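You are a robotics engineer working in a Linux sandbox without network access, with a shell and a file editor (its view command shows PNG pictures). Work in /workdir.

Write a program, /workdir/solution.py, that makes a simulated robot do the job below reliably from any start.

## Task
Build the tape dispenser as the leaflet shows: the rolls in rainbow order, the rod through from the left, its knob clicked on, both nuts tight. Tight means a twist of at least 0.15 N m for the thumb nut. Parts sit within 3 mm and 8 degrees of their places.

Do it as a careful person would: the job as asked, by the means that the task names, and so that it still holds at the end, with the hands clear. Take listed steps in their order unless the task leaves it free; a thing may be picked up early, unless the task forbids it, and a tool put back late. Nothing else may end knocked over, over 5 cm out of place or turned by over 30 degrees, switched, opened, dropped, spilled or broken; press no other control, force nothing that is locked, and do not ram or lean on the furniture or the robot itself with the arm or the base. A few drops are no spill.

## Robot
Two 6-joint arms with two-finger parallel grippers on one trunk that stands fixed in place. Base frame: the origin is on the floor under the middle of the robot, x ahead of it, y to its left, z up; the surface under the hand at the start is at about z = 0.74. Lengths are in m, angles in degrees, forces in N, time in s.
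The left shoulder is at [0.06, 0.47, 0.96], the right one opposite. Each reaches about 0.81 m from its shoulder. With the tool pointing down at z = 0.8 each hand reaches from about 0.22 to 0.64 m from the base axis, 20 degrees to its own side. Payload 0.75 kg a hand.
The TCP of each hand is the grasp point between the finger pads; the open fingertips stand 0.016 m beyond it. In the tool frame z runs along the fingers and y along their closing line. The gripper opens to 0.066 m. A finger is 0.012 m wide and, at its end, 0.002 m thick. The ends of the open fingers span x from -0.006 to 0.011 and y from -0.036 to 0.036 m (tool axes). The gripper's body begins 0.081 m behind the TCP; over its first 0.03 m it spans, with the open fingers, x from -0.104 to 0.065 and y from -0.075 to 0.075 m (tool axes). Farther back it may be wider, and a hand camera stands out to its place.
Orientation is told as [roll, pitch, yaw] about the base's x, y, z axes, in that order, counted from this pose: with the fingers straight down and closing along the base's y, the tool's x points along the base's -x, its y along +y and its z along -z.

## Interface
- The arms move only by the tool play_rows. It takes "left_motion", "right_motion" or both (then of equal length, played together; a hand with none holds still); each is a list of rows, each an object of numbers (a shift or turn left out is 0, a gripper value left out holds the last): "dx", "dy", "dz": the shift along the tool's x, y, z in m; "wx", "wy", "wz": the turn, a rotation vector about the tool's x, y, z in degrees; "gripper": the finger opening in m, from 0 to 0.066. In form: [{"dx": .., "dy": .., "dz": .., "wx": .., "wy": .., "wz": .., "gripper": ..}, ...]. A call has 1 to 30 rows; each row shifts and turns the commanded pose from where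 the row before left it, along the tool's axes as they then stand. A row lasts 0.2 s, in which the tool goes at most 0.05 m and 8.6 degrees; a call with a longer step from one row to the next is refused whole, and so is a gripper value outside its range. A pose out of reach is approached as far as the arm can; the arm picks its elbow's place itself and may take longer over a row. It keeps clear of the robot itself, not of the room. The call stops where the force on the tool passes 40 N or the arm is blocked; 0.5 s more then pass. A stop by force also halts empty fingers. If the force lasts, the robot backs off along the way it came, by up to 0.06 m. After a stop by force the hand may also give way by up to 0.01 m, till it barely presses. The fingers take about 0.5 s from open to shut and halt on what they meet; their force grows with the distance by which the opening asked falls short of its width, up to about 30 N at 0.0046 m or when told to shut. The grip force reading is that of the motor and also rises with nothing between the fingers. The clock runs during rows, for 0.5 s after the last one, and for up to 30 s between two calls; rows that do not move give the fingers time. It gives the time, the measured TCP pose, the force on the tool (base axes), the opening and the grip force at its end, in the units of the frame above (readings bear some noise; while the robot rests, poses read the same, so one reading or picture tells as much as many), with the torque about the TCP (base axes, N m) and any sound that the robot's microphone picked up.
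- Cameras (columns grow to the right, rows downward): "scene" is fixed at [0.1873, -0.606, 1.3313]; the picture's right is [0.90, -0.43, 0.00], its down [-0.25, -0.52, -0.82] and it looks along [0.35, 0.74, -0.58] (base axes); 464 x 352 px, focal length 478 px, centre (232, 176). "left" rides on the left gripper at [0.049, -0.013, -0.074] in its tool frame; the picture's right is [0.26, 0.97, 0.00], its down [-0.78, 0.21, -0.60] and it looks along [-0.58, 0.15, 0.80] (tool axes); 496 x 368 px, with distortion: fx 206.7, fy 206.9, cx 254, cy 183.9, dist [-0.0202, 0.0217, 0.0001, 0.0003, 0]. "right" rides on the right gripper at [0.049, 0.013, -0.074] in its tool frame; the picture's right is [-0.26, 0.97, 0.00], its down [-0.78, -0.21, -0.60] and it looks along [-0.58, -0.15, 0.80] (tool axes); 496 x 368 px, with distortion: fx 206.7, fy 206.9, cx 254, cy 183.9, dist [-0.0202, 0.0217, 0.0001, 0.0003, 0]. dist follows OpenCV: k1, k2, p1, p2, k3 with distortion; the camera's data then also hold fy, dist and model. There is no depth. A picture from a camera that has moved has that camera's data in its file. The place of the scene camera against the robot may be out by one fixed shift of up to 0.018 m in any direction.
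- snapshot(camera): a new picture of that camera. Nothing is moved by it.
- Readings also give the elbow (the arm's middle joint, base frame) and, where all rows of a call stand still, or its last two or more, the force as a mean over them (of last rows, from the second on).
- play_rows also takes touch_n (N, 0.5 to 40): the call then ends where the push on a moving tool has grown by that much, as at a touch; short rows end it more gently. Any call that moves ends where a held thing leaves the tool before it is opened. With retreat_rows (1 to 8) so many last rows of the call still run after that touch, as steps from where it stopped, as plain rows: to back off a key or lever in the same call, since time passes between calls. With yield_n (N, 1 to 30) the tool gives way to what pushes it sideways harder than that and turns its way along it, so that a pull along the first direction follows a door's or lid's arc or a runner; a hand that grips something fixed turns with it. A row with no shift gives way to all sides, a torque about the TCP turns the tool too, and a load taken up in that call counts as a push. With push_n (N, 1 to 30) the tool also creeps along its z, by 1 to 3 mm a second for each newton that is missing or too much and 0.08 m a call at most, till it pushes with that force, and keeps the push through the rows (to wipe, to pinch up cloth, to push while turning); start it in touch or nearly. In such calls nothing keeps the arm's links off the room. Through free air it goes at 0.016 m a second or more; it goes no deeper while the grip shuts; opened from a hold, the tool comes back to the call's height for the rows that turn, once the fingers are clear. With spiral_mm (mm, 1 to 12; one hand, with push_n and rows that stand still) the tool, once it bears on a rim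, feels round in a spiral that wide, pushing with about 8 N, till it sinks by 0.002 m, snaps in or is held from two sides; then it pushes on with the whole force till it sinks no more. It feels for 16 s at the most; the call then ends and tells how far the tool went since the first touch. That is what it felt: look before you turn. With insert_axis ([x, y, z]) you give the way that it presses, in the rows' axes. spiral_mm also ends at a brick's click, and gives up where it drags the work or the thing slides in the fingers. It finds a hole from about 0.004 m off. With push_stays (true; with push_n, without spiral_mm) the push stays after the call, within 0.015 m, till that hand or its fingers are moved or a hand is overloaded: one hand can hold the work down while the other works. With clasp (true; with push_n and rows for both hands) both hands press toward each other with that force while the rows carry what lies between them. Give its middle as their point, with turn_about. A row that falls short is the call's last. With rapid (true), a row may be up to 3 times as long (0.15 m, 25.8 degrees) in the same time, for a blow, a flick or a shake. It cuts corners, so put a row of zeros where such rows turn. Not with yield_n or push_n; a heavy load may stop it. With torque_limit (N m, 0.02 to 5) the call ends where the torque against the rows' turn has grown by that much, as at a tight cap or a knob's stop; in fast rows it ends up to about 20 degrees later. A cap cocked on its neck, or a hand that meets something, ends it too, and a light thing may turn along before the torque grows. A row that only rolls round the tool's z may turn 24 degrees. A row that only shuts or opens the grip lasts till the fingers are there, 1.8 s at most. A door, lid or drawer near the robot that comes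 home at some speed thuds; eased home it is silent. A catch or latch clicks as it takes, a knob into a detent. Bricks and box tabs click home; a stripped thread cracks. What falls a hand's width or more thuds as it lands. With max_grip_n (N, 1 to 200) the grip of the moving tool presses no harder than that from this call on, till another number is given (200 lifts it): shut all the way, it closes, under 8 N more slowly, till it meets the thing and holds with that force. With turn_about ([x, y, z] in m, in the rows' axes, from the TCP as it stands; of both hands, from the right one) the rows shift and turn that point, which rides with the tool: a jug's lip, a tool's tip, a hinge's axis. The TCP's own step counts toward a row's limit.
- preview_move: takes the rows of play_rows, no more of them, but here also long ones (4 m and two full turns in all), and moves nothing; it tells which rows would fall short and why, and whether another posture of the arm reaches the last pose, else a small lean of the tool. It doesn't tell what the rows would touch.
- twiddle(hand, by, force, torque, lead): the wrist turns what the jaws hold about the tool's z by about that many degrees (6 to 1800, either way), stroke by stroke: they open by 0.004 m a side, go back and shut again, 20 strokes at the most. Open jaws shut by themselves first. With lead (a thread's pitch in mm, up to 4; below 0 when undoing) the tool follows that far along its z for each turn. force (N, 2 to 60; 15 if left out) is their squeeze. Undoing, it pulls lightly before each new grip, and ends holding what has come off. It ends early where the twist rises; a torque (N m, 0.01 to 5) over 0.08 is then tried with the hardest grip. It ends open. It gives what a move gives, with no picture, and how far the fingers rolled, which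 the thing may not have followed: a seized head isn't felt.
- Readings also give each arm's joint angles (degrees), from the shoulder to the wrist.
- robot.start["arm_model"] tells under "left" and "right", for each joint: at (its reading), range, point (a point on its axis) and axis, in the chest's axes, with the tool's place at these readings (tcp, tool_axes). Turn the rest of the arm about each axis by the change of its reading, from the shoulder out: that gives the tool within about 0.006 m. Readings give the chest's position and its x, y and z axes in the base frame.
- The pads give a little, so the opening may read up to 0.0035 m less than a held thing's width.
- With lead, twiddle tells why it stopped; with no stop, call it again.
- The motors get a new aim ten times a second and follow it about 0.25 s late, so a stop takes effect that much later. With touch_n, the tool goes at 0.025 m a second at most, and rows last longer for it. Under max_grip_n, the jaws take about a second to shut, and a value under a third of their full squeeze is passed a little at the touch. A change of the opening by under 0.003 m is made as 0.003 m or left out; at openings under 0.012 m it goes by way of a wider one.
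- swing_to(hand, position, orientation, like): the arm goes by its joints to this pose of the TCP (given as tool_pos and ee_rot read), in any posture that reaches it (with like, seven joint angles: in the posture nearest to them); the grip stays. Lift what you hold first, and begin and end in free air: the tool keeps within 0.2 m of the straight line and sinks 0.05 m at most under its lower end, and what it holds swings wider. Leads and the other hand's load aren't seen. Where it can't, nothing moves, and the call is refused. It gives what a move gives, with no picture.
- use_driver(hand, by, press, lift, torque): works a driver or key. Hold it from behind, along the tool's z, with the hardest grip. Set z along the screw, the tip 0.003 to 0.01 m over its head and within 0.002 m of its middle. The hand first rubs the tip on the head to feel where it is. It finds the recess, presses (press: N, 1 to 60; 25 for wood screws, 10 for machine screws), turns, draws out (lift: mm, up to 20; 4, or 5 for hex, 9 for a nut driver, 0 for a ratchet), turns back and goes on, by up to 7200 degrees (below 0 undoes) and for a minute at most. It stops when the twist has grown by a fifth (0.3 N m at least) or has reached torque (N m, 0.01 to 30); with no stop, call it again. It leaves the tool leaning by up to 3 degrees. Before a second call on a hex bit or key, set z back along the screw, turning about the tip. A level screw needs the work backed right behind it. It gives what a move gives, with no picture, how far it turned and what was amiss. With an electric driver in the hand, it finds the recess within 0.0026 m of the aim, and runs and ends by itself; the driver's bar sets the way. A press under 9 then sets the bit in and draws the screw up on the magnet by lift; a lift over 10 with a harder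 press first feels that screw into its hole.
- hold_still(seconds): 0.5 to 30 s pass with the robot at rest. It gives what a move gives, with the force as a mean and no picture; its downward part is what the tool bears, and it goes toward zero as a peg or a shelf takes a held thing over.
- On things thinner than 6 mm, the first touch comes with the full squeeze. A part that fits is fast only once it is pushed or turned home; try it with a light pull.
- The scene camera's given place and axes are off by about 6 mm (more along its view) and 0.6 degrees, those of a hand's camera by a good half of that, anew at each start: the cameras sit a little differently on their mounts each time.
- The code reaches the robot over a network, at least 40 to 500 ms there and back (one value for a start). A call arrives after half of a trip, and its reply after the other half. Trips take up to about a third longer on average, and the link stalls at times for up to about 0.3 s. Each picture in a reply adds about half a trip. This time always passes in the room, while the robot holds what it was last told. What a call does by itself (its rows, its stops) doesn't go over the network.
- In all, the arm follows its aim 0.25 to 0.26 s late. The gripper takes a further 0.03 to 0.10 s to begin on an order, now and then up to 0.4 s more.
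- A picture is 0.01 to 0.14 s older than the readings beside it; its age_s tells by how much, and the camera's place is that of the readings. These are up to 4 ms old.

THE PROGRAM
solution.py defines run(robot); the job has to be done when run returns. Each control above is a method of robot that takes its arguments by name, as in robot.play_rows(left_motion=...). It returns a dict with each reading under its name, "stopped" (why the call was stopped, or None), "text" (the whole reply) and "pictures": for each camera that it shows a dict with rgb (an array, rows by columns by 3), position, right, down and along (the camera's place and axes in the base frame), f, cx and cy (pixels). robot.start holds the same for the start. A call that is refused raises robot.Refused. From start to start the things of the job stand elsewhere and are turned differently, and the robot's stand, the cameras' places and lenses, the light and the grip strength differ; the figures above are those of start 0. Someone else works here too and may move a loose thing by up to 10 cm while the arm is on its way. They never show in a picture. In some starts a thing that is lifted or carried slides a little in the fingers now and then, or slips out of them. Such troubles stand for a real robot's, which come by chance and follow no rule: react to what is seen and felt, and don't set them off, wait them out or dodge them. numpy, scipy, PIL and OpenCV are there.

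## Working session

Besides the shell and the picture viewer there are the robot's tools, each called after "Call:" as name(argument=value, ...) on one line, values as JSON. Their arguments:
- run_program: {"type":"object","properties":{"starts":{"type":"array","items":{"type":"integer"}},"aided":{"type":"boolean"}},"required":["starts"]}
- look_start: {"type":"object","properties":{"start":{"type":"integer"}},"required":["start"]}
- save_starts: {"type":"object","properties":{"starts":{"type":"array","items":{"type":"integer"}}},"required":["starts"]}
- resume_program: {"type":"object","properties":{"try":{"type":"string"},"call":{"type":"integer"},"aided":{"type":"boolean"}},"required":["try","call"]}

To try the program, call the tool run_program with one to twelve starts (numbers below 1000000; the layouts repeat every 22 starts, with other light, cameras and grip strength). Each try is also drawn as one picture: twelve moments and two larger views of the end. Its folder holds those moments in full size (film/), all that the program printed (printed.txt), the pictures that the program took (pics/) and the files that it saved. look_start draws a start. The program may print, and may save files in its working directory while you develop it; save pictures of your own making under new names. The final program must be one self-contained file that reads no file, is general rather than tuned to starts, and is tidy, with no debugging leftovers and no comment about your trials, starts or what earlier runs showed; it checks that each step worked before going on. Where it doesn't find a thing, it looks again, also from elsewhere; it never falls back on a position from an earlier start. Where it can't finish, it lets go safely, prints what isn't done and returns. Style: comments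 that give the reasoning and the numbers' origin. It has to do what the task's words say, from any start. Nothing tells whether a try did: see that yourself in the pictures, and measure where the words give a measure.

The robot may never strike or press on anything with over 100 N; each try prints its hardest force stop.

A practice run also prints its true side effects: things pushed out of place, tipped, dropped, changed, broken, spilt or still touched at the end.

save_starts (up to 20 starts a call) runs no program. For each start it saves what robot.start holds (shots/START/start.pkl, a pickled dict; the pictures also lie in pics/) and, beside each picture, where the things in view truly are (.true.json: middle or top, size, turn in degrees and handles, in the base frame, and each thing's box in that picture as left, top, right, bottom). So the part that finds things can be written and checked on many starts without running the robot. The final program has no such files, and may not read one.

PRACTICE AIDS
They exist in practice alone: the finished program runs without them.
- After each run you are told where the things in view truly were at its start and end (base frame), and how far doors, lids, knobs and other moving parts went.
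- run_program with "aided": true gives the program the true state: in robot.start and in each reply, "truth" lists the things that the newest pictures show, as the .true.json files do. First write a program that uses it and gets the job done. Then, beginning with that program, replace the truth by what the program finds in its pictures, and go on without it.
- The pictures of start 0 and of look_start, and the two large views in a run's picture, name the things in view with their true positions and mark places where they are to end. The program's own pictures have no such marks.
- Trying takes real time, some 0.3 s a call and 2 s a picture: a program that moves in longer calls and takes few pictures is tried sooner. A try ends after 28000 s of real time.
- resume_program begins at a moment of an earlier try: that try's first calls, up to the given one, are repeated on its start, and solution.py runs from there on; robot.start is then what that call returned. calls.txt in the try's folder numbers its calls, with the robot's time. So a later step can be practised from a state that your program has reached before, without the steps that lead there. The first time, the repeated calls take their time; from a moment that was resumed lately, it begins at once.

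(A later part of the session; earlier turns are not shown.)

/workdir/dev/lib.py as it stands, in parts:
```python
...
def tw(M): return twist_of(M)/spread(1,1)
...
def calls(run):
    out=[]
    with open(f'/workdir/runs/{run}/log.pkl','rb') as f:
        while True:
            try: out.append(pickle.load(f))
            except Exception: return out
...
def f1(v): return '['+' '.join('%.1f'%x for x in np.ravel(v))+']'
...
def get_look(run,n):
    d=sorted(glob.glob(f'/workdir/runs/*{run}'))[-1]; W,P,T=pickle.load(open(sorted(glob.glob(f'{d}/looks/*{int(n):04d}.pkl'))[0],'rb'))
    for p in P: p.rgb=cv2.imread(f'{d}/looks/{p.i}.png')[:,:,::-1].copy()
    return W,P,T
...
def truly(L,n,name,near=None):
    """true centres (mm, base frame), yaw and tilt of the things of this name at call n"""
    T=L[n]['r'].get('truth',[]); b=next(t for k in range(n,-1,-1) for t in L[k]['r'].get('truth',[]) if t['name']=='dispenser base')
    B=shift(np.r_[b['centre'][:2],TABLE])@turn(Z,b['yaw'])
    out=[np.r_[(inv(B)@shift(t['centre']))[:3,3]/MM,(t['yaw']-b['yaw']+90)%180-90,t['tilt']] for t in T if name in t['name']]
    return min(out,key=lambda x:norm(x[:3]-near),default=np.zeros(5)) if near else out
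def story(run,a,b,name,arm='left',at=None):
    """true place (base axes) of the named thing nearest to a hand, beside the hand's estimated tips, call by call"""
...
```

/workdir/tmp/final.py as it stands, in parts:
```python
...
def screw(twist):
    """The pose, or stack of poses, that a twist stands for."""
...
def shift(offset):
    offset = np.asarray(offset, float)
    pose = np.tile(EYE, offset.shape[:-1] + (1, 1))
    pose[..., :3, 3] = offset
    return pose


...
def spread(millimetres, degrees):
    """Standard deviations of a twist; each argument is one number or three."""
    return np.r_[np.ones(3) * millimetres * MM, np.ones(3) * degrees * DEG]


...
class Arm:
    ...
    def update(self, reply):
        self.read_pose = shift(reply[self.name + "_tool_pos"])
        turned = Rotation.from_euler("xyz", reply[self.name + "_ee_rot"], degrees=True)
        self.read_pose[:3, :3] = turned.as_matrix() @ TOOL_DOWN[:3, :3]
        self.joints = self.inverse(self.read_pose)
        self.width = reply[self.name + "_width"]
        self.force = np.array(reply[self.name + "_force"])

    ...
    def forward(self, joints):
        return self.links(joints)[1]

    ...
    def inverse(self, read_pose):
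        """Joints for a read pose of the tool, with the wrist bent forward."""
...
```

```bash
cd /workdir && cat dev/drive.py dev/rec.py; ./t 019 0
```

```text
"""Dev driver: saves the job at each step and resumes from such a state."""
import lib
from lib import *
from rec import Rec
import traceback,resource
class Enough(Exception): pass
def save(job,tag=''):
    if lib.SEEN: trace('   stock',' | '.join(lib.SEEN)); lib.SEEN.clear()
    if os.path.exists('/workdir/tmp/limit') and tag!='error':
        job.tr=getattr(job,'tr',0)+(tag=='trouble')
    R=job.robot; T=job.troubles; job.robot=job.troubles=None; pickle.dump(job,open(f'state{R.n:04d}.pkl','wb')); job.robot=R; job.troubles=T
    trace('== STATE',tag,'t=%.0f cpu=%.0f mem=%d'%(R.last['time_s'],time.process_time(),resource.getrusage(0).ru_maxrss//1000))
    if tag=='trouble' and job.tr>=int(open('/workdir/tmp/limit').read()): raise Enough
lib.trace_state=save
def trouble(job,t):
    if not isinstance(t,Trouble): traceback.print_exc(-3,file=sys.stdout)
    save(job,'trouble')
lib.trace_trouble=trouble
def begin(robot,resume=None):
    """resume: {start:(run,call)}"""
    sys.stdout=open('out.txt','w',buffering=1); R=Rec(robot); s=int(os.getcwd().split('start')[1].split('_')[0])
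    if robot.start['time_s']>0:
        run,n=resume[s]; job=pickle.load(open(glob.glob(f'/workdir/runs/{run:03d}_start{s}*/state{n:04d}.pkl')[0],'rb')); job.robot=R; R.n=n
        lib.JOB=job; job.tr=0; job.troubles=Trouble,robot.Refused,ValueError,IndexError
        for a in job.arms:
            q=a.joints; a.update(robot.start); trace('resumed',a.name,f1(a.joints-q))
    else:
        job=lib.JOB=Job(R)
    job.s=s
    return job
def guard(f):
    def run(robot):
        try: f(robot)
        except Enough: pass
        except Exception: traceback.print_exc(-3,file=sys.stdout); save(lib.JOB,'error')
    return run
"""Wraps the robot to log every call (dev only)."""
import pickle,time,sys,numpy as np
class Rec:
    def __init__(s,robot):
        s._r=robot; s.start=robot.start; s.Refused=robot.Refused; s.n=0; s.f=open('log.pkl','wb'); s.last=robot.start; s.truth=robot.start.get('truth',[])
        pickle.dump(dict(name='start',k={},r=robot.start),s.f)
    def __getattr__(s,name):
        def call(**k):
            r=getattr(s._r,name)(**k); s.n+=1
            if 'left_tool_pos' in r: s.last=r
            if 'truth' in r: s.truth=r['truth']
            pickle.dump(dict(name=name,k=k,r={a:b for a,b in r.items() if a!='pictures'}),s.f); s.f.flush()
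            extra={a:b for a,b in r.items() if not any(a.endswith(e) for e in ('tool_pos','ee_rot','force','torque','width','angles','elbow','position','axes','text','truth','pictures','time_s','z of','taken')) and b is not None and not a.startswith(('stops so','stopped in'))}
            if extra: print(f'   #{s.n}',name,str(extra)[:120],flush=True)
            return r
        return call
=== 019_start23
Looking again: the base is not seen where it was expected
Looking again: the base is not seen where it was expected
Looking again: a nut is not tight yet
Looking again: a nut is not tight yet
Looking again: a nut is not tight yet
=== 019_start25
Looking again: the blue roll does not go home
Looking again: the blue roll is not seen where it was expected
Looking again: the end plate does not go home
Looking again: the end plate does not go home
Looking again: the end plate does not go home
=== 019_start26
Looking again: the knob has left the fingers
Looking again: the base is not seen where it was expected
Looking again: the base is not seen where it was expected
#1231 == STATE done t=2207 cpu=121 mem=251
=== 019_start27
Looking again: the base is not seen where it was expected
Looking again: the base is not seen where it was expected
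Looking again: the base is not seen where it was expected
Looking again: the base is not seen where it was expected
Looking again: the base is not seen where it was expected
=== 019_start28
Looking again: the jaws did not close on the yellow roll as they should
Looking again: the rod does not go home
Looking again: the knob does not go home
Looking again: the bar does not go home
Looking again: the base is not seen where it was expected
=== 019_start30
Looking again: the base is not seen where it was expected
Looking again: the base is not seen where it was expected
Looking again: the rod has left the fingers
Looking again: the orange roll cannot be put in place as it is held
Looking again: the base is not seen where it was expected
=== 019_start32
Looking again: a roll is nowhere to be seen
Looking again: a roll is nowhere to be seen
Looking again: a roll is nowhere to be seen
Looking again: the jaws did not close on the green roll as they should
Looking again: the jaws did not close on the green roll as they should
=== 019_start36
Looking again: the divider does not go home
Looking again: the base is not seen where it was expected
Looking again: the rod is not seen where it was expected
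Looking again: the rod is not seen where it was expected
Looking again: the base is nowhere to be seen
=== 019_start37
Looking again: the orange roll is not seen where it was expected
Looking again: the violet roll cannot be put in place as it is held
Looking again: the violet roll cannot be put in place as it is held
Looking again: the violet roll cannot be put in place as it is held
Looking again: the jaws did not close on the nut as they should
=== 019_start38
Looking again: the orange roll does not go home
Looking again: the orange roll does not go home
Looking again: the jaws did not close on the divider as they should
Looking again: the divider does not go home
Looking again: the rod does not go home
=== 019_start39
Looking again: a nut is not tight yet
Looking again: a nut is not tight yet
Looking again: a nut is not tight yet
Looking again: the base is not seen where it was expected
Looking again: the base is not seen where it was expected
=== 019_start40
Looking again: the jaws did not close on the knob as they should
Looking again: no hand can take the red roll
Looking again: a nut is not tight yet
Looking again: a nut is not tight yet
Looking again: the nut has left the fingers
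```

```bash
cd /workdir && grep -n 'fetch\|Looking\|STATE trouble' runs/019_start25/out.txt | cut -c1-130
```

```text
8:#59 fetch green roll left 6.3 lean 45 to base [13.0 24.0 31.0]
19:#89 fetch violet roll left 0.3 lean 0 to base [65.0 24.0 31.0]
33:#121 fetch orange roll left 7.5 lean 45 to base [-39.0 24.0 31.0]
44:#145 fetch red roll left 0.4 lean 0 to base [-65.0 24.0 31.0]
60:#174 fetch red roll left 1.0 lean 9 to base [-65.0 24.0 31.0]
71:#200 fetch blue roll left 0.5 lean 10 to base [39.0 24.0 31.0]
77:Looking again: the blue roll does not go home
78:#217 == STATE trouble t=444 cpu=43 mem=228
81:Looking again: the blue roll is not seen where it was expected
83:#223 == STATE trouble t=466 cpu=44 mem=228
101:#317 fetch blue roll left 0.5 lean 1 to base [39.0 24.0 31.0]
112:#345 fetch yellow roll left 0.7 lean 10 to base [-13.0 24.0 31.0]
130:#376 fetch yellow roll left 0.7 lean 22 to base [-13.0 24.0 31.0]
151:#426 fetch divider left 0.5 lean 0 to base [-52.0 24.0 33.0]
164:#457 fetch divider left 0.4 lean 0 to base [26.0 24.0 33.0]
177:#483 fetch divider left 0.4 lean 0 to base [-26.0 24.0 33.0]
193:#515 fetch divider left 0.3 lean 0 to base [52.0 24.0 33.0]
211:#556 fetch divider left 0.3 lean 0 to base [0.0 24.0 33.0]
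225:#588 fetch end plate left 0.7 lean 10 to base [80.5 24.0 33.0]
257:Looking again: the end plate does not go home
258:#683 == STATE trouble t=1251 cpu=91 mem=228
288:Looking again: the end plate does not go home
289:#760 == STATE trouble t=1362 cpu=95 mem=228
321:Looking again: the end plate does not go home
322:#866 == STATE trouble t=1557 cpu=113 mem=228
```

```bash
cd /workdir && R=019 W=170 ./p 25 145 425 | grep -v STATE
```

```text
#145 see lr base 0.88/562 d0.3,0.0 | orange 0.81/111 d0.6,0.5
#145 rests orange roll [0.6 -0.1 0.1 -0.0 0.5 0.1]
#145 fetch red roll left 0.4 lean 0 to base [-65.0 24.0 31.0]
#148 see l roll ra 0.98/98 d0.7,0.1 | red rol 0.98/57 d0.4,0.6
#151 grip red roll [0.1 0.2 0.7 0.0 -0.0 -0.0] width 41.3 of 42
#158 see lr base 0.82/403 d0.4,0.0 | red rol 0.79/117 d1.1,0.5 > d1.1,0.5
#161 see lr base 0.84/374 d0.2,0.1 | red rol 0.78/106 d0.3,0.2 > d0.3,0.2
#161 feed 0 aim [0.0 0.0 0.0] start [-0.1 -1.3 0.2]
#164 see lr base 0.85/370 d0.2,0.0 | red rol 0.74/101 d1.1,4.4 > d0.8,4.9
#164 gone [-1.4 4.7 -2.1] [1.3 -2.4 10.6]
#166 feed 1 aim [0.0 -0.0 0.0] start [-0.2 0.0 0.3]
#169 LOW red roll 0.57/100 [-1.2 0.1 1.4 0.3 2.2 -0.3]
#169 see lr base 0.85/369 d0.1,0.0 | red rol 0.57/100 d1.8,2.2 > d26.5,1.3
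#169 gone [27.3 7.3 -7.0] [1.5 -3.4 10.4]
#174 LOW red roll 0.47/104 [-0.1 -0.2 -0.0 -0.0 1.8 -0.4]
#174 see lr base 0.86/449 d0.3,0.0 | red rol 0.47/104 d0.2,1.8 > d6.0,22.5 | orange 0.61/90 d0.4,0.7 > d1.1,4.7
#174 rests red roll [5.8 -0.3 1.5 1.5 21.4 -6.8]
#174 fetch red roll left 1.0 lean 9 to base [-65.0 24.0 31.0]
#176 see l base 0.92/236 d0.1,0.0 | red rol 0.95/64 d0.6,2.2
#180 grip red roll [-0.8 0.5 -0.8 0.1 -0.2 -0.1] width 40.8 of 42
#185 see lr base 0.85/440 d0.1,0.2 | red rol 0.81/105 d1.1,1.1
#188 see lr base 0.83/394 d0.3,0.0 | red rol 0.88/104 d0.3,0.5
#192 feed 0 aim [0.0 0.0 0.0] start [-0.8 0.2 -0.2]
#195 see lr base 0.82/384 d0.2,0.0 | red rol 0.84/94 d2.1,1.0
#195 gone [-1.1 0.3 -8.5] [-0.9 1.7 9.6]
#200 see lr base 0.83/447 d0.2,0.0 | red rol 0.78/111 d0.9,0.1 > d0.9,0.1 | orange 0.77/70 d1.3,5.1 > d1.3,5.1
#200 rests red roll [-0.9 -0.1 -0.2 -0.0 -0.1 0.1]
#200 fetch blue roll left 0.5 lean 10 to base [39.0 24.0 31.0]
#202 see l roll ra 0.95/82 d0.9,0.1 | blue ro 0.88/59 d0.4,0.4
#207 grip blue roll [0.1 -0.4 0.0 -0.1 0.1 -0.0] width 40.5 of 42
#214 LOW blue roll 0.52/115 [0.2 -0.3 0.5 0.0 1.8 0.2]
#214 see lr base 0.77/370 d0.1,0.1 > d0.1,0.1 | blue ro 0.52/115 d0.6,1.9 > d2.2,0.6
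#217 see lr base 0.74/314 d0.3,0.1 > d0.3,0.1 | blue ro 0.77/94 d0.3,0.7 > d27.1,0.4
Looking again: the blue roll does not go home
#223 LOW blue roll 0.18/114 [1.1 1.0 1.2 0.1 -1.0 0.7]
#223 LOW blue roll 0.18/0 [1.1 1.0 1.2 0.1 -1.0 0.7]
Looking again: the blue roll is not seen where it was expected
#248 LOW end plate 0.58/133 [0.2 -1.1 0.0 0.9 0.8 -0.4]
#248 LOW divider 0.59/133 [-0.1 -1.0 0.3 -0.1 -0.1 -0.3]
#248 LOW divider 0.58/122 [-0.1 -0.9 0.3 -0.2 -0.2 -0.3]
#248 LOW divider 0.55/112 [-0.0 -0.4 0.1 -0.1 0.0 0.1]
#253 LOW blue roll 0.34/83 [-0.1 0.5 -1.1 0.4 4.0 0.3]
#253 see lr base 0.78/560 d0.3,0.1 > d0.3,0.1 | plate r 0.68/419 d0.9,0.1 | roll ra 0.74/800 d0.4,0.1 | rest 0.72/1002 d0.3,0.1 | end pla 0.80/192 d0.7,0.8 | end pla 0.58
#257 see lr roll ra 0.85/261 d0.4,0.0 | blue ro 0.95/64 d0.5,0.6
#257 feed 0 aim [0.0 0.0 0.0] start [0.4 0.1 0.9]
#260 see lr roll ra 0.85/264 d0.3,0.0 | blue ro 0.95/63 d0.8,1.2
#260 gone [0.9 0.9 -2.5] [-7.3 6.1 10.4]
#262 feed 1 aim [0.0 -0.0 0.0] start [0.4 0.0 -1.4]
#265 see lr roll ra 0.89/254 d1.0,0.0 | blue ro 0.98/52 d0.1,1.7
#265 gone [0.0 0.1 -8.4] [0.2 0.5 5.5]
#270 see lr roll ra 0.89/280 d0.1,0.1 | blue ro 0.83/82 d0.7,0.2
#270 rests blue roll [0.7 -0.0 0.0 0.0 0.0 0.2]
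#317 fetch blue roll left 0.5 lean 1 to base [39.0 24.0 31.0]
#319 see l roll ra 0.99/138 d0.2,0.0 | blue ro 0.95/58 d0.7,0.9
#324 grip blue roll [-0.6 0.4 -0.5 0.0 0.0 0.1] width 41.3 of 42
#330 see lr base 0.76/376 d0.3,0.1 > d0.3,0.1 | blue ro 0.79/117 d1.0,0.5 > d1.0,0.5
#333 see lr base 0.71/315 d0.1,0.0 > d0.1,0.0 | blue ro 0.75/88 d0.4,0.2 > d0.4,0.2
#337 feed 0 aim [0.0 0.0 0.0] start [-0.3 -0.1 -0.8]
#340 see lr base 0.74/300 d0.1,0.0 > d0.1,0.0 | blue ro 0.69/85 d0.5,4.2 > d24.4,2.9
#340 gone [25.0 -2.0 -8.3] [1.6 -2.7 8.9]
#345 see lr base 0.72/342 d0.3,0.2 > d0.3,0.2 | blue ro 0.81/105 d0.7,0.3 | violet 0.84/109 d0.4,0.7 | green r 0.79/95 d0.5,0.5 > d0.5,0.5
#345 rests blue roll [-0.7 0.0 -0.1 0.0 -0.3 -0.0]
#345 fetch yellow roll left 0.7 lean 10 to base [-13.0 24.0 31.0]
#347 see l roll ra 0.99/70 d0.1,0.1 | yellow 0.97/60 d0.3,0.8
#350 grip yellow roll [0.7 -0.2 -0.5 -0.2 -0.0 0.1] width 40.2 of 42
#355 see lr base 0.78/364 d0.3,0.1 > d0.3,0.1 | yellow 0.86/112 d1.5,0.2
#358 see lr base 0.76/309 d0.4,0.0 > d0.4,0.0 | yellow 0.84/83 d0.2,0.7
#358 feed 0 aim [0.0 0.0 0.0] start [-0.5 -0.3 -0.4]
#361 see lr base 0.81/303 d0.2,0.0 | yellow 0.65/82 d0.9,3.5 > d0.9,3.5
#361 gone [-0.5 -0.0 -3.5] [-4.5 8.4 8.6]
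#363 feed 1 aim [0.0 -0.0 0.0] start [-0.1 -0.3 -0.4]
#366 see lr base 0.80/300 d0.1,0.0 | yellow 0.63/79 d1.1,1.0 > d1.1,1.0
#366 gone [1.0 -0.6 -3.1] [-1.6 0.0 9.9]
#368 feed 2 aim [-0.3 1.0 0.0] start [-0.7 0.2 -0.8]
#371 see lr base 0.78/302 d0.1,0.0 > d0.1,0.0 | yellow 0.63/79 d0.4,0.8 > d27.5,2.9
#371 gone [26.9 3.2 -7.9] [-1.6 2.9 9.6]
#376 LOW yellow roll 0.50/94 [0.8 -0.2 0.6 0.0 0.0 -0.6]
#376 see lr base 0.79/329 d0.0,0.1 > d0.0,0.1 | yellow 0.50/94 d1.0,0.6 > d4.6,21.4 | orange 0.83/99 d0.3,1.0 | green r 0.73/82 d0.7,0.4 > d0.7,0.4
#376 rests yellow roll [3.8 -0.1 2.5 -14.5 21.1 3.7]
#376 fetch yellow roll left 0.7 lean 22 to base [-13.0 24.0 31.0]
#380 see l base 0.88/181 d0.4,0.1 | yellow 0.97/65 d0.1,1.4
#387 grip yellow roll [0.3 -0.9 2.8 -0.1 -0.3 -0.1] width 40.2 of 42
#393 see lr base 0.77/357 d0.3,0.0 > d0.3,0.0 | yellow 0.87/116 d1.4,0.6
#396 see lr base 0.78/304 d0.2,0.1 > d0.2,0.1 | yellow 0.82/96 d0.5,0.4
#398 feed 0 aim [0.0 0.0 0.0] start [-0.3 -0.7 -0.7]
#401 see lr base 0.81/303 d0.3,0.0 | yellow 0.77/90 d0.1,2.0 > d0.1,2.0
#401 gone [0.1 -0.5 -3.2] [-0.1 -1.4 8.6]
#402 feed 1 aim [0.0 -0.0 0.0] start [-0.2 1.0 0.1]
#405 see lr base 0.78/300 d0.1,0.0 > d0.1,0.0 | yellow 0.74/87 d0.8,4.0 > d0.8,4.0
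#405 gone [-0.4 1.0 -3.4] [-0.7 0.9 9.3]
#408 feed 2 aim [0.2 -0.6 0.0] start [-0.3 -0.4 -1.5]
#411 see lr base 0.81/297 d0.2,0.1 | yellow 0.78/86 d0.3,4.1 > d0.3,4.1
#411 gone [-1.0 -0.3 -3.3] [1.7 -3.0 9.7]
#414 see lr base 0.79/294 d0.4,0.1 > d0.4,0.1 | yellow 0.83/89 d0.4,2.6
#418 feed 3 aim [0.1 0.2 -0.0] start [0.6 1.7 1.2]
#421 see lr base 0.76/280 d0.4,0.1 > d0.4,0.1 | yellow 0.84/77 d0.2,0.3
#421 gone [0.6 2.6 -5.7] [1.3 -4.4 7.9]
```

```bash
cd /workdir && R=019 W=170 ./p 25 588 690 | grep -v STATE
```

```text
#588 LOW divider 0.57/79 [-0.6 0.0 -0.2 -0.0 -1.7 -0.3]
#588 see lr base 0.74/280 d0.3,0.0 > d0.3,0.0 | divider 0.57/79 d0.6,1.8 > d1.3,2.5 | yellow 0.94/77 d0.0,0.5 | green r 1.00/58 d0.1,0.1
#588 rests divider [1.3 -0.1 -0.2 0.1 2.5 -0.1]
#588 fetch end plate left 0.7 lean 10 to base [80.5 24.0 33.0]
#590 see l plate r 0.99/161 d0.5,0.0 | end pla 0.96/24 d0.8,0.5
#595 grip end plate [-0.8 0.1 0.3 -0.0 0.4 0.0] width 7.8 of 9
#602 see lr base 0.75/346 d0.7,0.1 > d0.7,0.1 | end pla 0.86/88 d1.5,1.0
#610 see lr base 0.77/307 d1.0,0.2 > d1.0,0.2 | end pla 0.80/91 d0.4,0.3
#614 feed 0 aim [0.0 0.0 0.0] start [3.7 1.2 5.5]
#615 gone [7.0 1.9 -2.1] [-2.1 5.1 9.3]
#620 feed 1 aim [0.0 0.0 -0.0] start [3.8 1.9 5.5]
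#621 gone [7.2 2.7 -2.1] [-4.3 9.7 10.1]
#626 feed 2 aim [-0.2 0.0 0.0] start [5.9 1.6 8.5]
#627 gone [11.6 2.5 -2.5] [7.7 -18.7 14.0]
#630 see lr base 0.75/312 d0.8,0.1 > d0.8,0.1 | end pla 0.76/91 d0.4,0.7 > d0.4,0.7
#634 feed 3 aim [-0.2 0.6 0.0] start [4.4 1.6 5.6]
#635 gone [7.8 2.7 -2.5] [-1.4 1.7 10.7]
#640 feed 4 aim [0.3 -1.0 0.0] start [4.2 0.3 6.0]
#641 gone [7.6 1.2 -2.4] [-2.6 3.4 9.3]
#646 feed 5 aim [0.9 -3.0 0.0] start [3.3 -2.5 4.1]
#647 gone [7.5 -1.5 -2.9] [8.4 -18.2 13.4]
#650 see lr base 0.75/323 d0.0,0.0 > d0.0,0.0 | end pla 0.81/91 d0.7,0.7
#654 feed 6 aim [0.3 1.8 -0.0] start [0.9 1.8 3.8]
#655 gone [4.7 3.0 -3.0] [0.5 -1.8 9.6]
#660 feed 7 aim [0.5 -2.0 0.0] start [6.5 -0.6 9.7]
#661 gone [11.0 0.5 -3.2] [6.3 -13.2 11.4]
#666 feed 8 aim [-0.4 1.6 0.0] start [2.0 2.7 5.2]
#667 gone [4.3 3.3 -3.3] [1.1 -2.6 9.4]
#670 see lr base 0.73/282 d0.3,0.0 > d0.3,0.0 | end pla 0.90/88 d0.3,0.5
#674 feed 9 aim [0.1 -5.7 0.0] start [1.2 -5.3 2.3]
#675 gone [3.6 -5.1 -3.3] [1.4 -1.4 8.3]
#676 feed 10 aim [1.4 3.4 -0.0] start [1.6 4.0 0.9]
#677 gone [4.1 5.0 -3.1] [-4.2 8.3 7.6]
#682 feed 11 aim [-0.9 3.4 0.0] start [1.0 4.0 3.8]
#683 gone [4.2 5.1 -3.0] [1.7 -4.4 8.9]
Looking again: the end plate does not go home
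#687 see lr base 0.66/370 d0.4,0.1 > d0.4,0.1 | end pla 0.78/86 d0.9,1.6 > d0.9,1.6
```

```bash
cd /workdir && ./v 019_start25 60 610 630 && python - <<'E'
import sys; sys.path.insert(0,'dev')
from lib import *
story('019_start25',596,630,'end plate','left',610)
L=calls('019_start25')
print([f1(x) for x in truly(L,610,'roll')])
W,P,T=get_look('019_start25',610); print(W.arms[0].joints,W.arms[1].joints)
E
```

```text
596 [-212.5 109.6 86.0 2.0 0.0] tips [-215.3 111.1 108.5] z [ 0.00 -0.17] w 7.8 [-0.1 0.1 -9.7] base [264.0 34.0] -81.0
597 [-54.2 111.9 156.0 -89.0 9.0] tips [-60.2 116.1 178.4] z [-0.02 -0.08] w 7.8 [-13.1 14.8 -2.5] base [264.0 34.0] -81.0
598 [82.5 28.4 102.0 1.0 9.0] tips [80.6 35.9 125.3] z [ 0.00  0.01] w 7.8 [4.0 -6.3 5.6] base [264.0 34.0] -81.0
603 [84.4 28.1 91.0 1.0 9.0] tips [82.1 35.9 114.6] z [ 0.02 -0.00] w 7.8 [14.4 -31.2 -2.2] base [264.0 34.0] -81.0
604 [83.6 29.3 103.0 1.0 10.0] tips [81.3 37.0 125.7] z [ 0.02 -0.02] w 7.8 [-9.5 18.6 -4.6] base [264.0 34.0] -81.0
605 [84.8 30.1 99.0 1.0 10.0] tips [82.8 37.3 122.2] z [ 0.02 -0.00] w 7.8 [8.1 -15.9 2.8] base [264.0 34.0] -81.0
606 [85.6 29.0 100.0 1.0 10.0] tips [83.8 36.8 123.4] z [ 0.03 -0.00] w 7.8 [0.8 -1.8 1.4] base [264.0 34.0] -81.0
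607 [86.6 28.8 101.0 1.0 10.0] tips [84.2 36.6 124.2] z [ 0.03 -0.01] w 7.8 [3.1 -7.0 2.4] base [264.0 34.0] -81.0
608 [83.3 27.3 53.0 1.0 9.0] tips [80.8 34.8 75.8] z [ 0.02 -0.00] w 7.8 [3.0 -4.5 5.1] base [264.0 34.0] -81.0
611 [81.2 26.6 56.0 1.0 10.0] tips [79.6 34.3 79.0] z [ 0.01 -0.00] w 7.8 [-7.6 14.7 0.9] base [264.0 34.0] -81.0
612 [82.3 27.5 58.0 1.0 10.0] tips [80.4 34.4 80.7] z [ 0.01 -0.00] w 7.8 [-4.6 10.3 3.3] base [264.0 34.0] -81.0
613 [83.3 27.3 58.0 1.0 10.0] tips [81.3 34.8 80.7] z [ 0.01 -0.00] w 7.8 [-0.8 -0.7 3.8] base [264.0 34.0] -81.0
614 [82.3 27.5 58.0 1.0 10.0] tips [80.9 34.6 80.9] z [ 0.01 -0.00] w 7.8 [-11.4 24.6 -0.1] base [264.0 34.0] -81.0
615 [85.4 28.0 50.0 1.0 10.0] tips [83.8 35.3 73.3] z [ 0.02 -0.00] w 7.8 [-2.1 5.1 9.3] base [264.0 34.0] -81.0
616 [81.3 27.6 53.0 1.0 10.0] tips [79.7 35.7 75.8] z [ 0.02 -0.01] w 7.8 [2.0 -5.9 5.2] base [264.0 34.0] -81.0
617 [81.0 25.6 56.0 1.0 11.0] tips [79.5 33.9 79.3] z [ 0.01 -0.02] w 7.8 [-6.8 13.2 -0.7] base [264.0 34.0] -81.0
618 [81.3 27.6 59.0 1.0 10.0] tips [79.8 35.4 82.0] z [ 0.01 -0.02] w 7.8 [-5.4 14.0 2.1] base [264.0 34.0] -81.0
619 [83.5 28.3 58.0 1.0 10.0] tips [81.4 36.1 81.6] z [ 0.02 -0.01] w 7.8 [2.5 -7.3 3.6] base [264.0 34.0] -81.0
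620 [82.3 27.5 58.0 1.0 10.0] tips [80.6 36.0 81.2] z [ 0.02 -0.02] w 7.8 [-5.0 10.7 1.6] base [264.0 34.0] -81.0
621 [85.6 29.0 51.0 1.0 10.0] tips [83.6 36.6 73.5] z [ 0.02 -0.01] w 7.8 [-4.3 9.7 10.1] base [264.0 34.0] -81.0
622 [80.5 28.8 49.0 1.0 10.0] tips [79.3 36.5 71.7] z [ 0.01 -0.01] w 7.8 [5.5 -7.3 4.4] base [264.0 34.0] -81.0
623 [85.4 28.0 62.0 1.0 10.0] tips [83.9 35.6 85.3] z [ 0.02 -0.02] w 7.8 [-12.7 26.2 -1.2] base [264.0 34.0] -81.0
624 [84.4 28.1 62.0 1.0 10.0] tips [83.2 35.5 84.5] z [ 0.02 -0.02] w 7.8 [-3.2 5.7 2.3] base [264.0 34.0] -81.0
625 [84.4 28.1 61.0 1.0 10.0] tips [83.1 36.2 84.3] z [ 0.02 -0.02] w 7.8 [0.8 -4.9 3.0] base [264.0 34.0] -81.0
626 [84.4 28.1 61.0 1.0 10.0] tips [82.7 35.9 84.2] z [ 0.02 -0.02] w 7.8 [-3.1 4.1 2.2] base [264.0 34.0] -81.0
627 [88.5 28.5 50.0 1.0 10.0] tips [87.5 35.9 73.2] z [ 0.03 -0.02] w 7.8 [7.7 -18.7 14.0] base [265.0 34.0] -81.0
628 [79.0 26.0 50.0 1.0 9.0] tips [77.4 33.6 73.1] z [ 0.01 -0.00] w 7.8 [4.9 -8.5 5.3] base [265.0 34.0] -81.0
['[-66.1 23.6 31.0 0.0 27.0]', '[-38.7 24.3 31.0 0.0 166.0]', '[-13.3 24.4 31.0 0.0 3.0]', '[13.0 24.3 31.0 0.0 29.0]', '[37.3 24.5 31.0 0.0 1.0]', '[65.7 25.0 31.0 0.0 1.0]']
[  64.71   51.44   52.42    0.23   73.93 -103.66] [  21.45   12.74  135.14   76.77   51.09 -138.79]
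```

View /workdir/tmp/a.png

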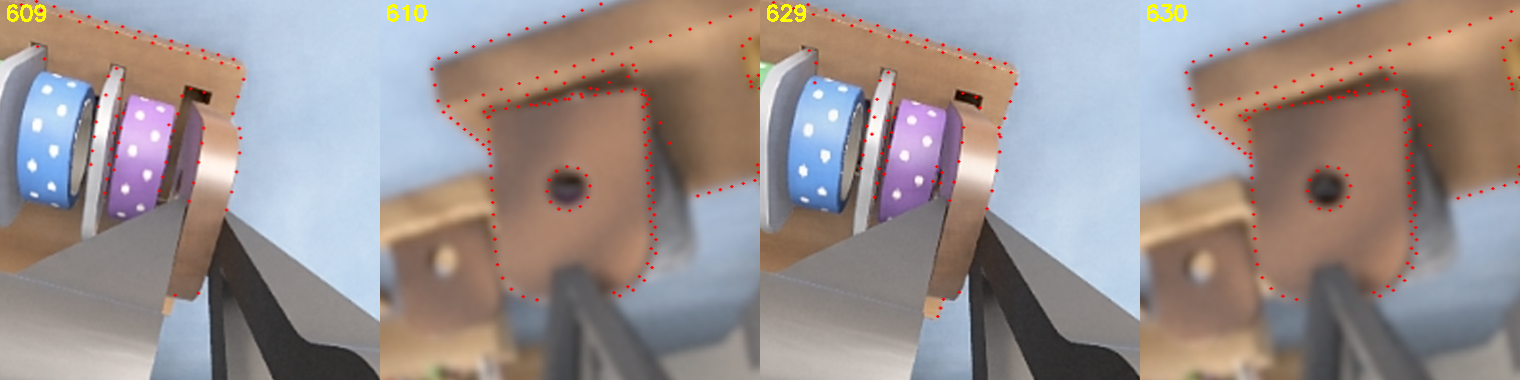

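```bash
cd /workdir && cat >> dev/lib.py <<'E'
def commands(run,name):
    """for each call that moves this arm: (call, commanded joints at its end, joints read, force, stopped)"""
    L=calls(run); A=Arm(name,L[0]['r']); C=A.read_pose; out=[]
    for n,l in enumerate(L):
        r,k=l['r'],l['k']
        if l['name']=='swing_to' and k['hand']==name:
            C=shift(k['position']); C[:3,:3]=Rotation.from_euler('xyz',k['orientation'],degrees=True).as_matrix()@TOOL_DOWN[:3,:3]
        elif name+'_motion' in k:
            for row in k[name+'_motion']: C=C@screw(np.array([row.get(x,0) for x in('dx','dy','dz','wx','wy','wz')])*spread(1000,1))
        else: continue
        A.update(r)
        if r['stopped'] or 'out of reach' in r['text']: C=A.forward(A.joints+A.lag(A.joints)[0])
        out.append((n,A.inverse(C),A.joints,A.force,r['stopped'],len(k.get(name+'_motion',[])),r['time_s']))
    return A,out
E
python - <<'E'
import sys; sys.path.insert(0,'dev')
from lib import *
A,O=commands('019_start25','left')
for n,c,q,f,s,rows,t in O:
    if 596<n<640: print(n,rows,'%.1f'%t,'cmd',c[1:5],'read',q[1:5],'lead',(c-q)[1:5],f1(f))
print(A.lag(q))
L=calls('019_start25'); print(L[612]['r']['text'][:1500])
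E
```

```text
597 30 1111.0 cmd [ 27.39  74.77   2.81  79.01] read [ 28.24  74.35   3.03  79.89] lead [-0.85  0.42 -0.21 -0.88] [-13.1 14.8 -2.5]
598 30 1117.6 cmd [47.95 48.71 -1.03 80.94] read [49.79 45.99 -0.58 82.75] lead [-1.84  2.72 -0.45 -1.81] [4.0 -6.3 5.6]
603 4 1134.2 cmd [ 45.13  51.30   0.14  77.91] read [ 49.86  47.89   0.20  80.13] lead [-4.73  3.40 -0.06 -2.22] [14.4 -31.2 -2.2]
604 3 1135.5 cmd [ 46.84  48.83   1.20  80.37] read [ 49.66  46.14   1.07  82.40] lead [-2.82  2.69  0.13 -2.03] [-9.5 18.6 -4.6]
605 3 1136.8 cmd [ 46.86  49.67   0.01  79.35] read [ 49.72  46.70   0.35  81.29] lead [-2.86  2.97 -0.34 -1.94] [8.1 -15.9 2.8]
606 3 1138.0 cmd [ 46.88  49.54   0.59  79.44] read [ 49.71  46.50   0.51  81.34] lead [-2.83  3.05  0.08 -1.90] [0.8 -1.8 1.4]
607 3 1139.2 cmd [ 46.91  49.57   0.40  79.40] read [ 49.71  46.36   0.63  81.41] lead [-2.80  3.21 -0.23 -2.01] [3.1 -7.0 2.4]
608 10 1141.9 cmd [50.02 54.46 -0.12 72.57] read [ 51.44  52.42   0.23  73.93] lead [-1.43  2.04 -0.36 -1.36] [3.0 -4.5 5.1]
611 3 1144.1 cmd [49.78 53.37 -0.00 73.98] read [ 51.51  51.64   0.19  75.25] lead [-1.73  1.73 -0.19 -1.27] [-7.6 14.7 0.9]
612 3 1145.4 cmd [49.79 53.48 -0.00 73.60] read [ 51.51  51.31   0.21  75.48] lead [-1.72  2.17 -0.22 -1.88] [-4.6 10.3 3.3]
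613 3 1146.7 cmd [49.80 53.48 -0.00 73.61] read [ 51.82  50.72   0.21  75.76] lead [-2.02  2.76 -0.22 -2.15] [-0.8 -0.7 3.8]
614 3 1147.9 cmd [49.81 52.89 -0.00 74.13] read [ 51.76  50.79   0.19  75.85] lead [-1.95  2.10 -0.19 -1.72] [-11.4 24.6 -0.1]
615 10 1150.6 cmd [51.76 52.88 -0.00 72.60] read [ 52.71  50.45   0.28  74.85] lead [-0.95  2.43 -0.29 -2.25] [-2.1 5.1 9.3]
616 5 1152.3 cmd [ 49.91  54.68   0.42  72.54] read [ 51.46  52.39   0.73  74.16] lead [-1.54  2.29 -0.31 -1.62] [2.0 -5.9 5.2]
617 3 1153.6 cmd [ 49.80  53.34   0.89  74.02] read [ 51.48  51.66   1.25  75.31] lead [-1.68  1.67 -0.36 -1.29] [-6.8 13.2 -0.7]
618 3 1154.8 cmd [ 49.80  53.51   0.69  73.60] read [ 51.52  51.04   0.92  75.91] lead [-1.72  2.48 -0.23 -2.32] [-5.4 14.0 2.1]
619 3 1156.2 cmd [ 49.81  53.43   0.69  73.66] read [ 51.61  50.95   0.93  75.50] lead [-1.80  2.48 -0.24 -1.84] [2.5 -7.3 3.6]
620 3 1157.4 cmd [ 49.82  53.24   1.03  73.85] read [ 51.65  50.95   0.98  75.68] lead [-1.83  2.28  0.05 -1.83] [-5.0 10.7 1.6]
621 10 1160.1 cmd [ 51.65  53.04   0.88  72.42] read [ 52.61  50.62   0.98  74.64] lead [-0.96  2.42 -0.10 -2.22] [-4.3 9.7 10.1]
622 5 1161.8 cmd [ 49.87  54.77   0.16  72.50] read [ 51.84  52.45   0.48  73.87] lead [-1.97  2.31 -0.32 -1.37] [5.5 -7.3 4.4]
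623 3 1163.0 cmd [ 49.87  52.01   0.88  74.70] read [ 51.85  49.77   1.07  76.27] lead [-1.98  2.24 -0.19 -1.57] [-12.7 26.2 -1.2]
624 3 1164.3 cmd [ 49.89  52.76   0.60  74.33] read [ 52.04  49.56   1.10  76.61] lead [-2.15  3.21 -0.49 -2.28] [-3.2 5.7 2.3]
625 3 1165.5 cmd [ 49.91  52.41   0.64  74.63] read [ 52.09  49.50   1.10  76.62] lead [-2.18  2.90 -0.46 -1.98] [0.8 -4.9 3.0]
626 3 1166.8 cmd [ 49.93  52.31   0.86  74.73] read [ 52.10  49.50   1.17  76.73] lead [-2.17  2.81 -0.31 -2.00] [-3.1 4.1 2.2]
627 12 1169.9 cmd [ 52.26  51.84   0.95  73.06] read [ 53.66  48.63   1.35  75.46] lead [-1.40  3.20 -0.40 -2.40] [7.7 -18.7 14.0]
628 5 1171.5 cmd [ 49.90  54.70   0.16  72.53] read [ 51.18  53.44   0.24  73.58] lead [-1.28  1.26 -0.08 -1.05] [4.9 -8.5 5.3]
631 3 1173.8 cmd [ 49.52  53.31   0.33  73.19] read [ 51.27  51.18   0.28  75.24] lead [-1.75  2.13  0.05 -2.05] [-12.1 24.6 0.4]
632 3 1175.0 cmd [ 49.53  53.94   0.17  72.90] read [ 51.34  51.63   0.31  74.62] lead [-1.81  2.31 -0.14 -1.72] [3.4 -7.7 5.2]
633 3 1176.3 cmd [ 49.54  53.62   0.43  73.41] read [ 51.35  51.57   0.78  74.91] lead [-1.80  2.05 -0.35 -1.49] [-7.8 16.8 0.8]
634 3 1177.6 cmd [ 49.55  53.79   0.06  73.04] read [ 51.34  51.58   0.41  74.70] lead [-1.79  2.21 -0.34 -1.67] [-4.5 10.8 1.6]
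635 10 1180.2 cmd [ 51.35  53.66   0.17  71.44] read [ 52.46  51.02   0.39  73.83] lead [-1.10  2.64 -0.22 -2.39] [-1.4 1.7 10.7]
636 5 1181.9 cmd [ 49.43  55.63   0.16  71.36] read [ 51.25  53.12   0.37  73.34] lead [-1.83  2.50 -0.21 -1.98] [3.7 -7.3 4.2]
637 3 1183.2 cmd [ 49.43  54.07   0.16  72.92] read [ 51.25  52.14   0.29  74.62] lead [-1.82  1.93 -0.13 -1.70] [-10.8 23.1 -0.4]
638 3 1184.4 cmd [ 49.44  53.99   0.16  72.82] read [ 51.35  51.73   0.34  74.74] lead [-1.92  2.26 -0.18 -1.92] [-6.9 13.2 1.8]
639 3 1185.7 cmd [ 49.44  53.78   0.16  73.02] read [ 51.37  51.55   0.34  74.90] lead [-1.92  2.23 -0.18 -1.89] [-1.9 3.6 1.7]
(array([ 0.00, -1.66, -0.32,  0.05, -0.12, -0.05]), array([ 0.14,  1.36,  0.40,  0.14,  0.23,  0.15]))
time_s: 1145.4
left_tool_pos: [0.3027, -0.0461, 0.834]
left_ee_rot: [1.7, 0.2, -168.4]
left_force: [-4.6, 10.3, 3.3]
left_wrist_torque: [0.24, 0.12, 0.01]
left_width: 0.0078
left_grip_force: 33.1
left_joint angles: [64.8, 51.5, 0.0, 51.2, 0.1, 75.6, -103.7]
left_elbow: [0.1761, 0.2238, 1.1002]
right_tool_pos: [0.3026, -0.2122, 0.86]
right_ee_rot: [-0.4, -51.2, 98.4]
right_force: [-0.7, -1.0, 5.1]
right_wrist_torque: [0.09, 0.13, 0.16]
right_width: 0.0659
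right_grip_force: 0.2
right_joint angles: [21.4, 12.8, 0.0, 135.1, 76.7, 51.1, -138.8]
right_elbow: [0.1759, -0.4252, 1.239]
left joints allow a turn about the tool's z of: [70.0, -280.0]
chest position: [0.0, 0.0, 0.9602]
chest axes: [[1.0, 0.0, 0.0], [0.0, 1.0, 0.0], [0.0, 0.0, 1.0]]
```

```bash
cd /workdir && python - <<'E'
import sys; sys.path.insert(0,'dev')
from lib import *
A,O=commands('019_start25','left')
last=-100
for n,c,q,f,s,rows,t in O:
    if (n-last>25 and rows>2) or s or 588<n<599 or rows==0: print(n,rows,'%.1f'%t,'read',q,'lead-sag',(c-q-A.lag(q)[0]),f1(f),s or ''); last=n
E
```

```text
1 0 1.7 read [  5.39 -24.00 119.41  -0.04  80.19   0.49] lead-sag [-0.39 -0.99  0.59  0.04 -0.20 -0.49] [11.9 -1.4 5.6] 
60 27 150.6 read [ 32.35  57.19  52.94 -24.71 107.44 147.71] lead-sag [ 0.23  1.18 -0.93  0.04  0.26  0.40] [-20.7 14.6 2.9] 
86 9 202.7 read [  55.75   23.67  119.49  107.01   16.42   56.19] lead-sag [ 0.11 -0.82 -0.15  1.83 -0.10 -1.89] [1.2 0.4 -7.7] 
112 3 253.1 read [ 71.73  49.39  61.90 -17.32  69.33  89.80] lead-sag [ 0.12  0.60 -0.16 -0.52 -0.01  0.35] [-0.8 3.5 0.2] 
138 8 306.1 read [  47.39   29.39  127.34  114.47   31.43   45.65] lead-sag [-0.04  1.36 -0.39  0.52  0.54 -0.77] [-6.1 6.9 8.7] 
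165 18 362.4 read [ 48.41  35.37  95.99  27.21  60.35 -44.94] lead-sag [-0.10  1.00  0.37  0.01 -0.48 -0.20] [1.3 -1.6 5.3] 
191 3 398.6 read [ 51.58  25.04 114.71  32.89  31.47 -52.42] lead-sag [-0.05  0.43 -0.04  0.34 -0.56 -0.25] [-3.1 4.5 2.0] 
218 9 447.2 read [ 62.41  42.42  69.04   3.91  68.56 -17.05] lead-sag [-0.07 -1.66  0.36 -0.18 -0.67  0.15] [3.4 -6.6 -9.3] 
249 30 540.1 read [ 38.32  41.70  68.94   1.20  68.85 -51.61] lead-sag [-0.03  1.04 -0.15 -0.16 -0.42 -0.34] [-11.8 10.1 2.5] 
275 21 587.1 read [ 39.49  48.94  41.69  -1.14  69.27 137.61] lead-sag [-0.00  0.95  0.74  0.06 -0.93 -0.00] [-22.3 19.0 -2.5] 
318 20 676.2 read [ 35.70  38.47  76.37   0.84  63.64 -54.55] lead-sag [ 0.26  1.20 -0.28 -0.27 -0.59  0.32] [-15.3 12.0 1.7] 
346 10 722.0 read [ 47.46  46.62  61.97  -7.49  63.19 -39.28] lead-sag [-0.24  0.81  0.46 -0.45 -0.88  0.19] [-15.6 16.1 3.3] 
373 8 760.0 read [ 61.82  31.49  89.41   1.27  55.77 -16.57] lead-sag [-0.02 -1.57  0.33 -0.46 -0.60  0.30] [0.7 0.4 -10.1] 
399 7 805.5 read [ 62.20  36.58  88.85   0.24  53.17 -16.04] lead-sag [-0.01  1.73  0.70 -0.35 -0.86  0.12] [-0.1 -1.4 8.6] 
427 20 839.8 read [ 49.41  32.20  85.32   0.01  61.81  62.30] lead-sag [-0.13  0.51  0.74 -0.25 -0.84  0.58] [-7.4 8.7 1.5] 
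454 7 882.2 read [60.13 25.46 95.52 -0.00 58.39 71.93] lead-sag [ 0.13 -1.58  0.98 -0.39 -1.10  0.39] [2.4 -2.0 -8.8] 
480 7 932.5 read [63.47 37.90 73.30 -0.89 67.24 75.19] lead-sag [ 0.11 -1.87  0.91 -0.15 -0.73  0.51] [1.6 -1.2 -9.2] 
506 3 967.9 read [ 56.80  33.80  86.90   9.43  62.21  64.33] lead-sag [-0.04  0.04  1.14 -0.15 -1.15  0.20] [-0.4 0.0 3.2] 
532 3 1007.7 read [ 60.80  48.07  59.14   7.53  75.42  71.22] lead-sag [ 0.09 -0.10  2.03 -0.32 -1.57  0.35] [-10.7 20.0 -0.4] 
559 5 1049.4 read [47.91 29.71 95.08 -0.33 54.26 60.90] lead-sag [-0.40  0.60  1.17 -0.12 -1.01 -0.21] [-4.6 4.2 4.0] 
585 7 1088.5 read [62.54 33.81 80.61 -0.81 64.04 75.37] lead-sag [-0.00 -1.74  0.85 -0.06 -0.74 -0.06] [0.9 -0.8 -9.1] 
589 13 1094.4 read [  33.05   16.37  112.57    7.54   57.53   41.93] lead-sag [-0.59 -1.71  1.60  0.17 -1.13 -0.57] [12.6 -9.4 -5.1] 
591 4 1096.2 read [  32.96   18.19  113.89    8.16   54.19   40.95] lead-sag [-0.68  0.31  1.57  0.18 -1.42 -0.56] [2.7 -2.2 5.2] 
592 6 1098.0 read [  32.65   20.05  114.33    8.54   51.82   40.04] lead-sag [-0.37  0.60  1.70  0.08 -1.75 -0.15] [1.4 -2.1 5.8] 
593 3 1099.3 read [  32.79   20.00  114.68    8.08   51.32   40.52] lead-sag [-0.32 -0.11  1.76  0.35 -1.83 -0.40] [6.5 -3.6 2.2] 
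594 3 1100.5 read [  32.78   20.00  115.02    8.42   50.79   40.27] lead-sag [-0.46 -0.17  1.49  0.23 -1.40 -0.37] [6.6 -3.4 1.6] 
595 1 1101.6 read [  32.72   20.03  115.04    8.58   50.77   40.00] lead-sag [-0.40 -0.20  1.47  0.06 -1.38 -0.10] [7.5 -4.5 2.9] 
596 10 1104.2 read [  32.85   14.18  112.20    7.44   59.86   41.67] lead-sag [-0.31 -1.99  1.11 -0.01 -1.26  0.10] [-0.1 0.1 -9.7] 
597 30 1111.0 read [ 48.81  28.24  74.35   3.03  79.89 -29.67] lead-sag [ 0.09  0.50  0.72 -0.26 -0.79  0.12] [-13.1 14.8 -2.5] 
598 30 1117.6 read [  64.91   49.79   45.99   -0.58   82.75 -103.13] lead-sag [ 0.18 -0.17  3.04 -0.48 -1.71  0.44] [4.0 -6.3 5.6] 
624 3 1164.3 read [  64.40   52.04   49.56    1.10   76.61 -104.23] lead-sag [-0.01 -0.47  3.52 -0.53 -2.17  0.27] [-3.2 5.7 2.3] 
651 3 1202.7 read [  63.88   50.78   52.61    2.11   74.77 -105.12] lead-sag [-0.38 -0.03  2.00  0.13 -1.67 -0.13] [-11.1 22.5 1.0] 
677 8 1241.9 read [  63.86   51.90   52.13    1.64   73.49 -104.95] lead-sag [-0.09  0.88  2.23 -0.21 -1.77  0.03] [-4.2 8.3 7.6] 
703 7 1281.1 read [ 72.16  46.91  63.95 -18.31  63.44 -90.31] lead-sag [-0.13  1.09  1.62 -0.53 -1.01  0.87] [-3.1 6.4 8.9] 
729 9 1318.8 read [ 69.92  46.69  63.86 -14.25  62.57 -93.70] lead-sag [-0.14  0.94  1.94 -0.53 -1.50  0.48] [0.2 -0.2 7.8] 
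755 5 1355.3 read [ 72.08  45.78  65.17 -18.37  62.98 -89.86] lead-sag [-0.19  0.82  1.28 -0.32 -0.91  0.33] [2.2 -5.7 4.9] 
787 30 1439.5 read [ 43.96  21.27  75.75   0.44  78.57 -67.34] lead-sag [-0.06  0.68  0.64  0.05 -1.03 -0.38] [-12.4 12.5 -4.1] 
815 3 1483.2 read [  63.91   49.88   55.74    2.35   71.35 -105.14] lead-sag [-0.43  0.01  1.21  0.17 -1.05 -0.27] [-1.3 2.8 1.4] 
841 3 1520.2 read [  63.49   50.46   54.04    3.00   72.45 -105.38] lead-sag [-0.17 -0.08  1.83 -0.17 -1.02 -0.09] [6.7 -12.2 2.3] 
```

```bash
cd /workdir && cat > tmp/dr.py <<'E'
import sys; sys.path.insert(0,'dev')
from lib import *
import matplotlib; matplotlib.use('agg'); import matplotlib.pyplot as plt
E
python tmp/dr.py 2>&1 | tail -1; python - <<'E'
import sys; sys.path.insert(0,'dev')
from lib import *
for run in ('019_start25','019_start26'):
  for name in ('left','right'):
    A,O=commands(run,name)
    print(run,name,'resyncs',[n for n,c,q,f,s,rows,t in O if s or rows==0])
    D=np.array([np.r_[n,(A.forward(c)-A.forward(q+A.lag(q)[0]))[:3,3]/MM,tw(A.forward(c)@inv(A.forward(q+A.lag(q)[0])))[3:]] for n,c,q,f,s,rows,t in O])
    for a in range(0,1200,100):
        m=(D[:,0]>=a)&(D[:,0]<a+100)
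        if m.sum()>3: print(a,m.sum(),np.median(D[m,1:],0))
E
```

```text
ModuleNotFoundError: No module named 'matplotlib'
019_start25 left resyncs [1]
0 40 [-1.15  0.23 -3.40  0.26  0.17 -0.08]
100 54 [ 0.21  1.06 -5.49  0.36  0.14  0.01]
200 37 [-0.46  1.70 -5.65  0.35  0.16  0.02]
300 48 [-0.71  2.53 -8.90  0.38  0.03  0.09]
400 62 [-1.81  3.36 -5.73  0.32  0.05  0.26]
500 72 [-1.43  4.41 -8.30  0.41 -0.02  0.27]
600 84 [ -1.21   5.35 -11.32   0.74   0.08   0.25]
700 66 [ 0.16  4.78 -7.95  0.51 -0.02  0.26]
800 61 [-0.38  5.31 -9.62  0.64  0.38  0.19]
019_start25 right resyncs [2]
0 27 [-1.02 -0.44 -2.10 -0.29  0.29 -0.07]
100 8 [ 0.79  1.23 -7.21 -0.59  0.09 -0.20]
200 24 [-0.64 -1.34  1.13 -0.03 -0.04 -0.04]
300 16 [-0.25 -1.66 -4.08 -0.41  0.10 -0.13]
400 5 [ 2.88 -1.67  7.05  0.24 -0.29 -0.28]
700 14 [-0.54 -1.94  2.82  0.03 -0.43 -0.23]
019_start26 left resyncs [1]
0 36 [-0.82  0.76 -6.14  0.38  0.46 -0.03]
100 47 [ -0.93   2.15 -11.71   0.83   0.48   0.07]
200 36 [ -1.40   3.29 -15.84   1.22   0.91  -0.13]
300 34 [ 0.64  2.07 -9.87  0.96  0.26 -0.09]
400 30 [-0.26  1.54 -7.64  0.88  0.37 -0.03]
500 42 [-1.48 -1.13 -6.78  0.36  0.83 -0.22]
600 64 [-2.45 -0.56 -6.92  0.45  0.95 -0.27]
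700 38 [-2.07  0.69 -7.52  0.32  0.76 -0.12]
800 43 [ 2.06  2.52 -8.02  0.55  0.44  0.10]
900 4 [-2.91  2.76  2.49  0.17 -0.15  0.38]
1100 19 [ 1.86  2.19  2.15  0.19 -0.31  0.28]
019_start26 right resyncs [2, 749, 751, 997, 999, 1006, 1114, 1124, 1177, 1179, 1187]
0 27 [-0.76 -0.08 -0.19  0.01 -0.10 -0.01]
100 18 [-0.90 -1.06 -4.69 -0.46  0.16  0.01]
200 24 [-0.62 -1.05 -4.31 -0.29  0.70 -0.08]
300 33 [-3.04 -1.95 -7.08 -0.55  0.69 -0.09]
400 42 [-1.54 -1.29 -2.78 -0.32  0.53  0.05]
500 29 [-1.32 -2.01 -2.75 -0.44  0.56 -0.02]
700 28 [-1.39 -0.84 -4.41 -0.39  0.34  0.01]
800 42 [ 0.71  1.43 -0.55  0.10 -0.00  0.09]
900 82 [-1.29 -0.45  0.36 -0.09  0.29  0.32]
1000 83 [-0.68 -0.98 -0.00 -0.13  0.17  0.18]
1100 52 [-0.70 -0.78 -0.18 -0.00  0.08  0.02]
```

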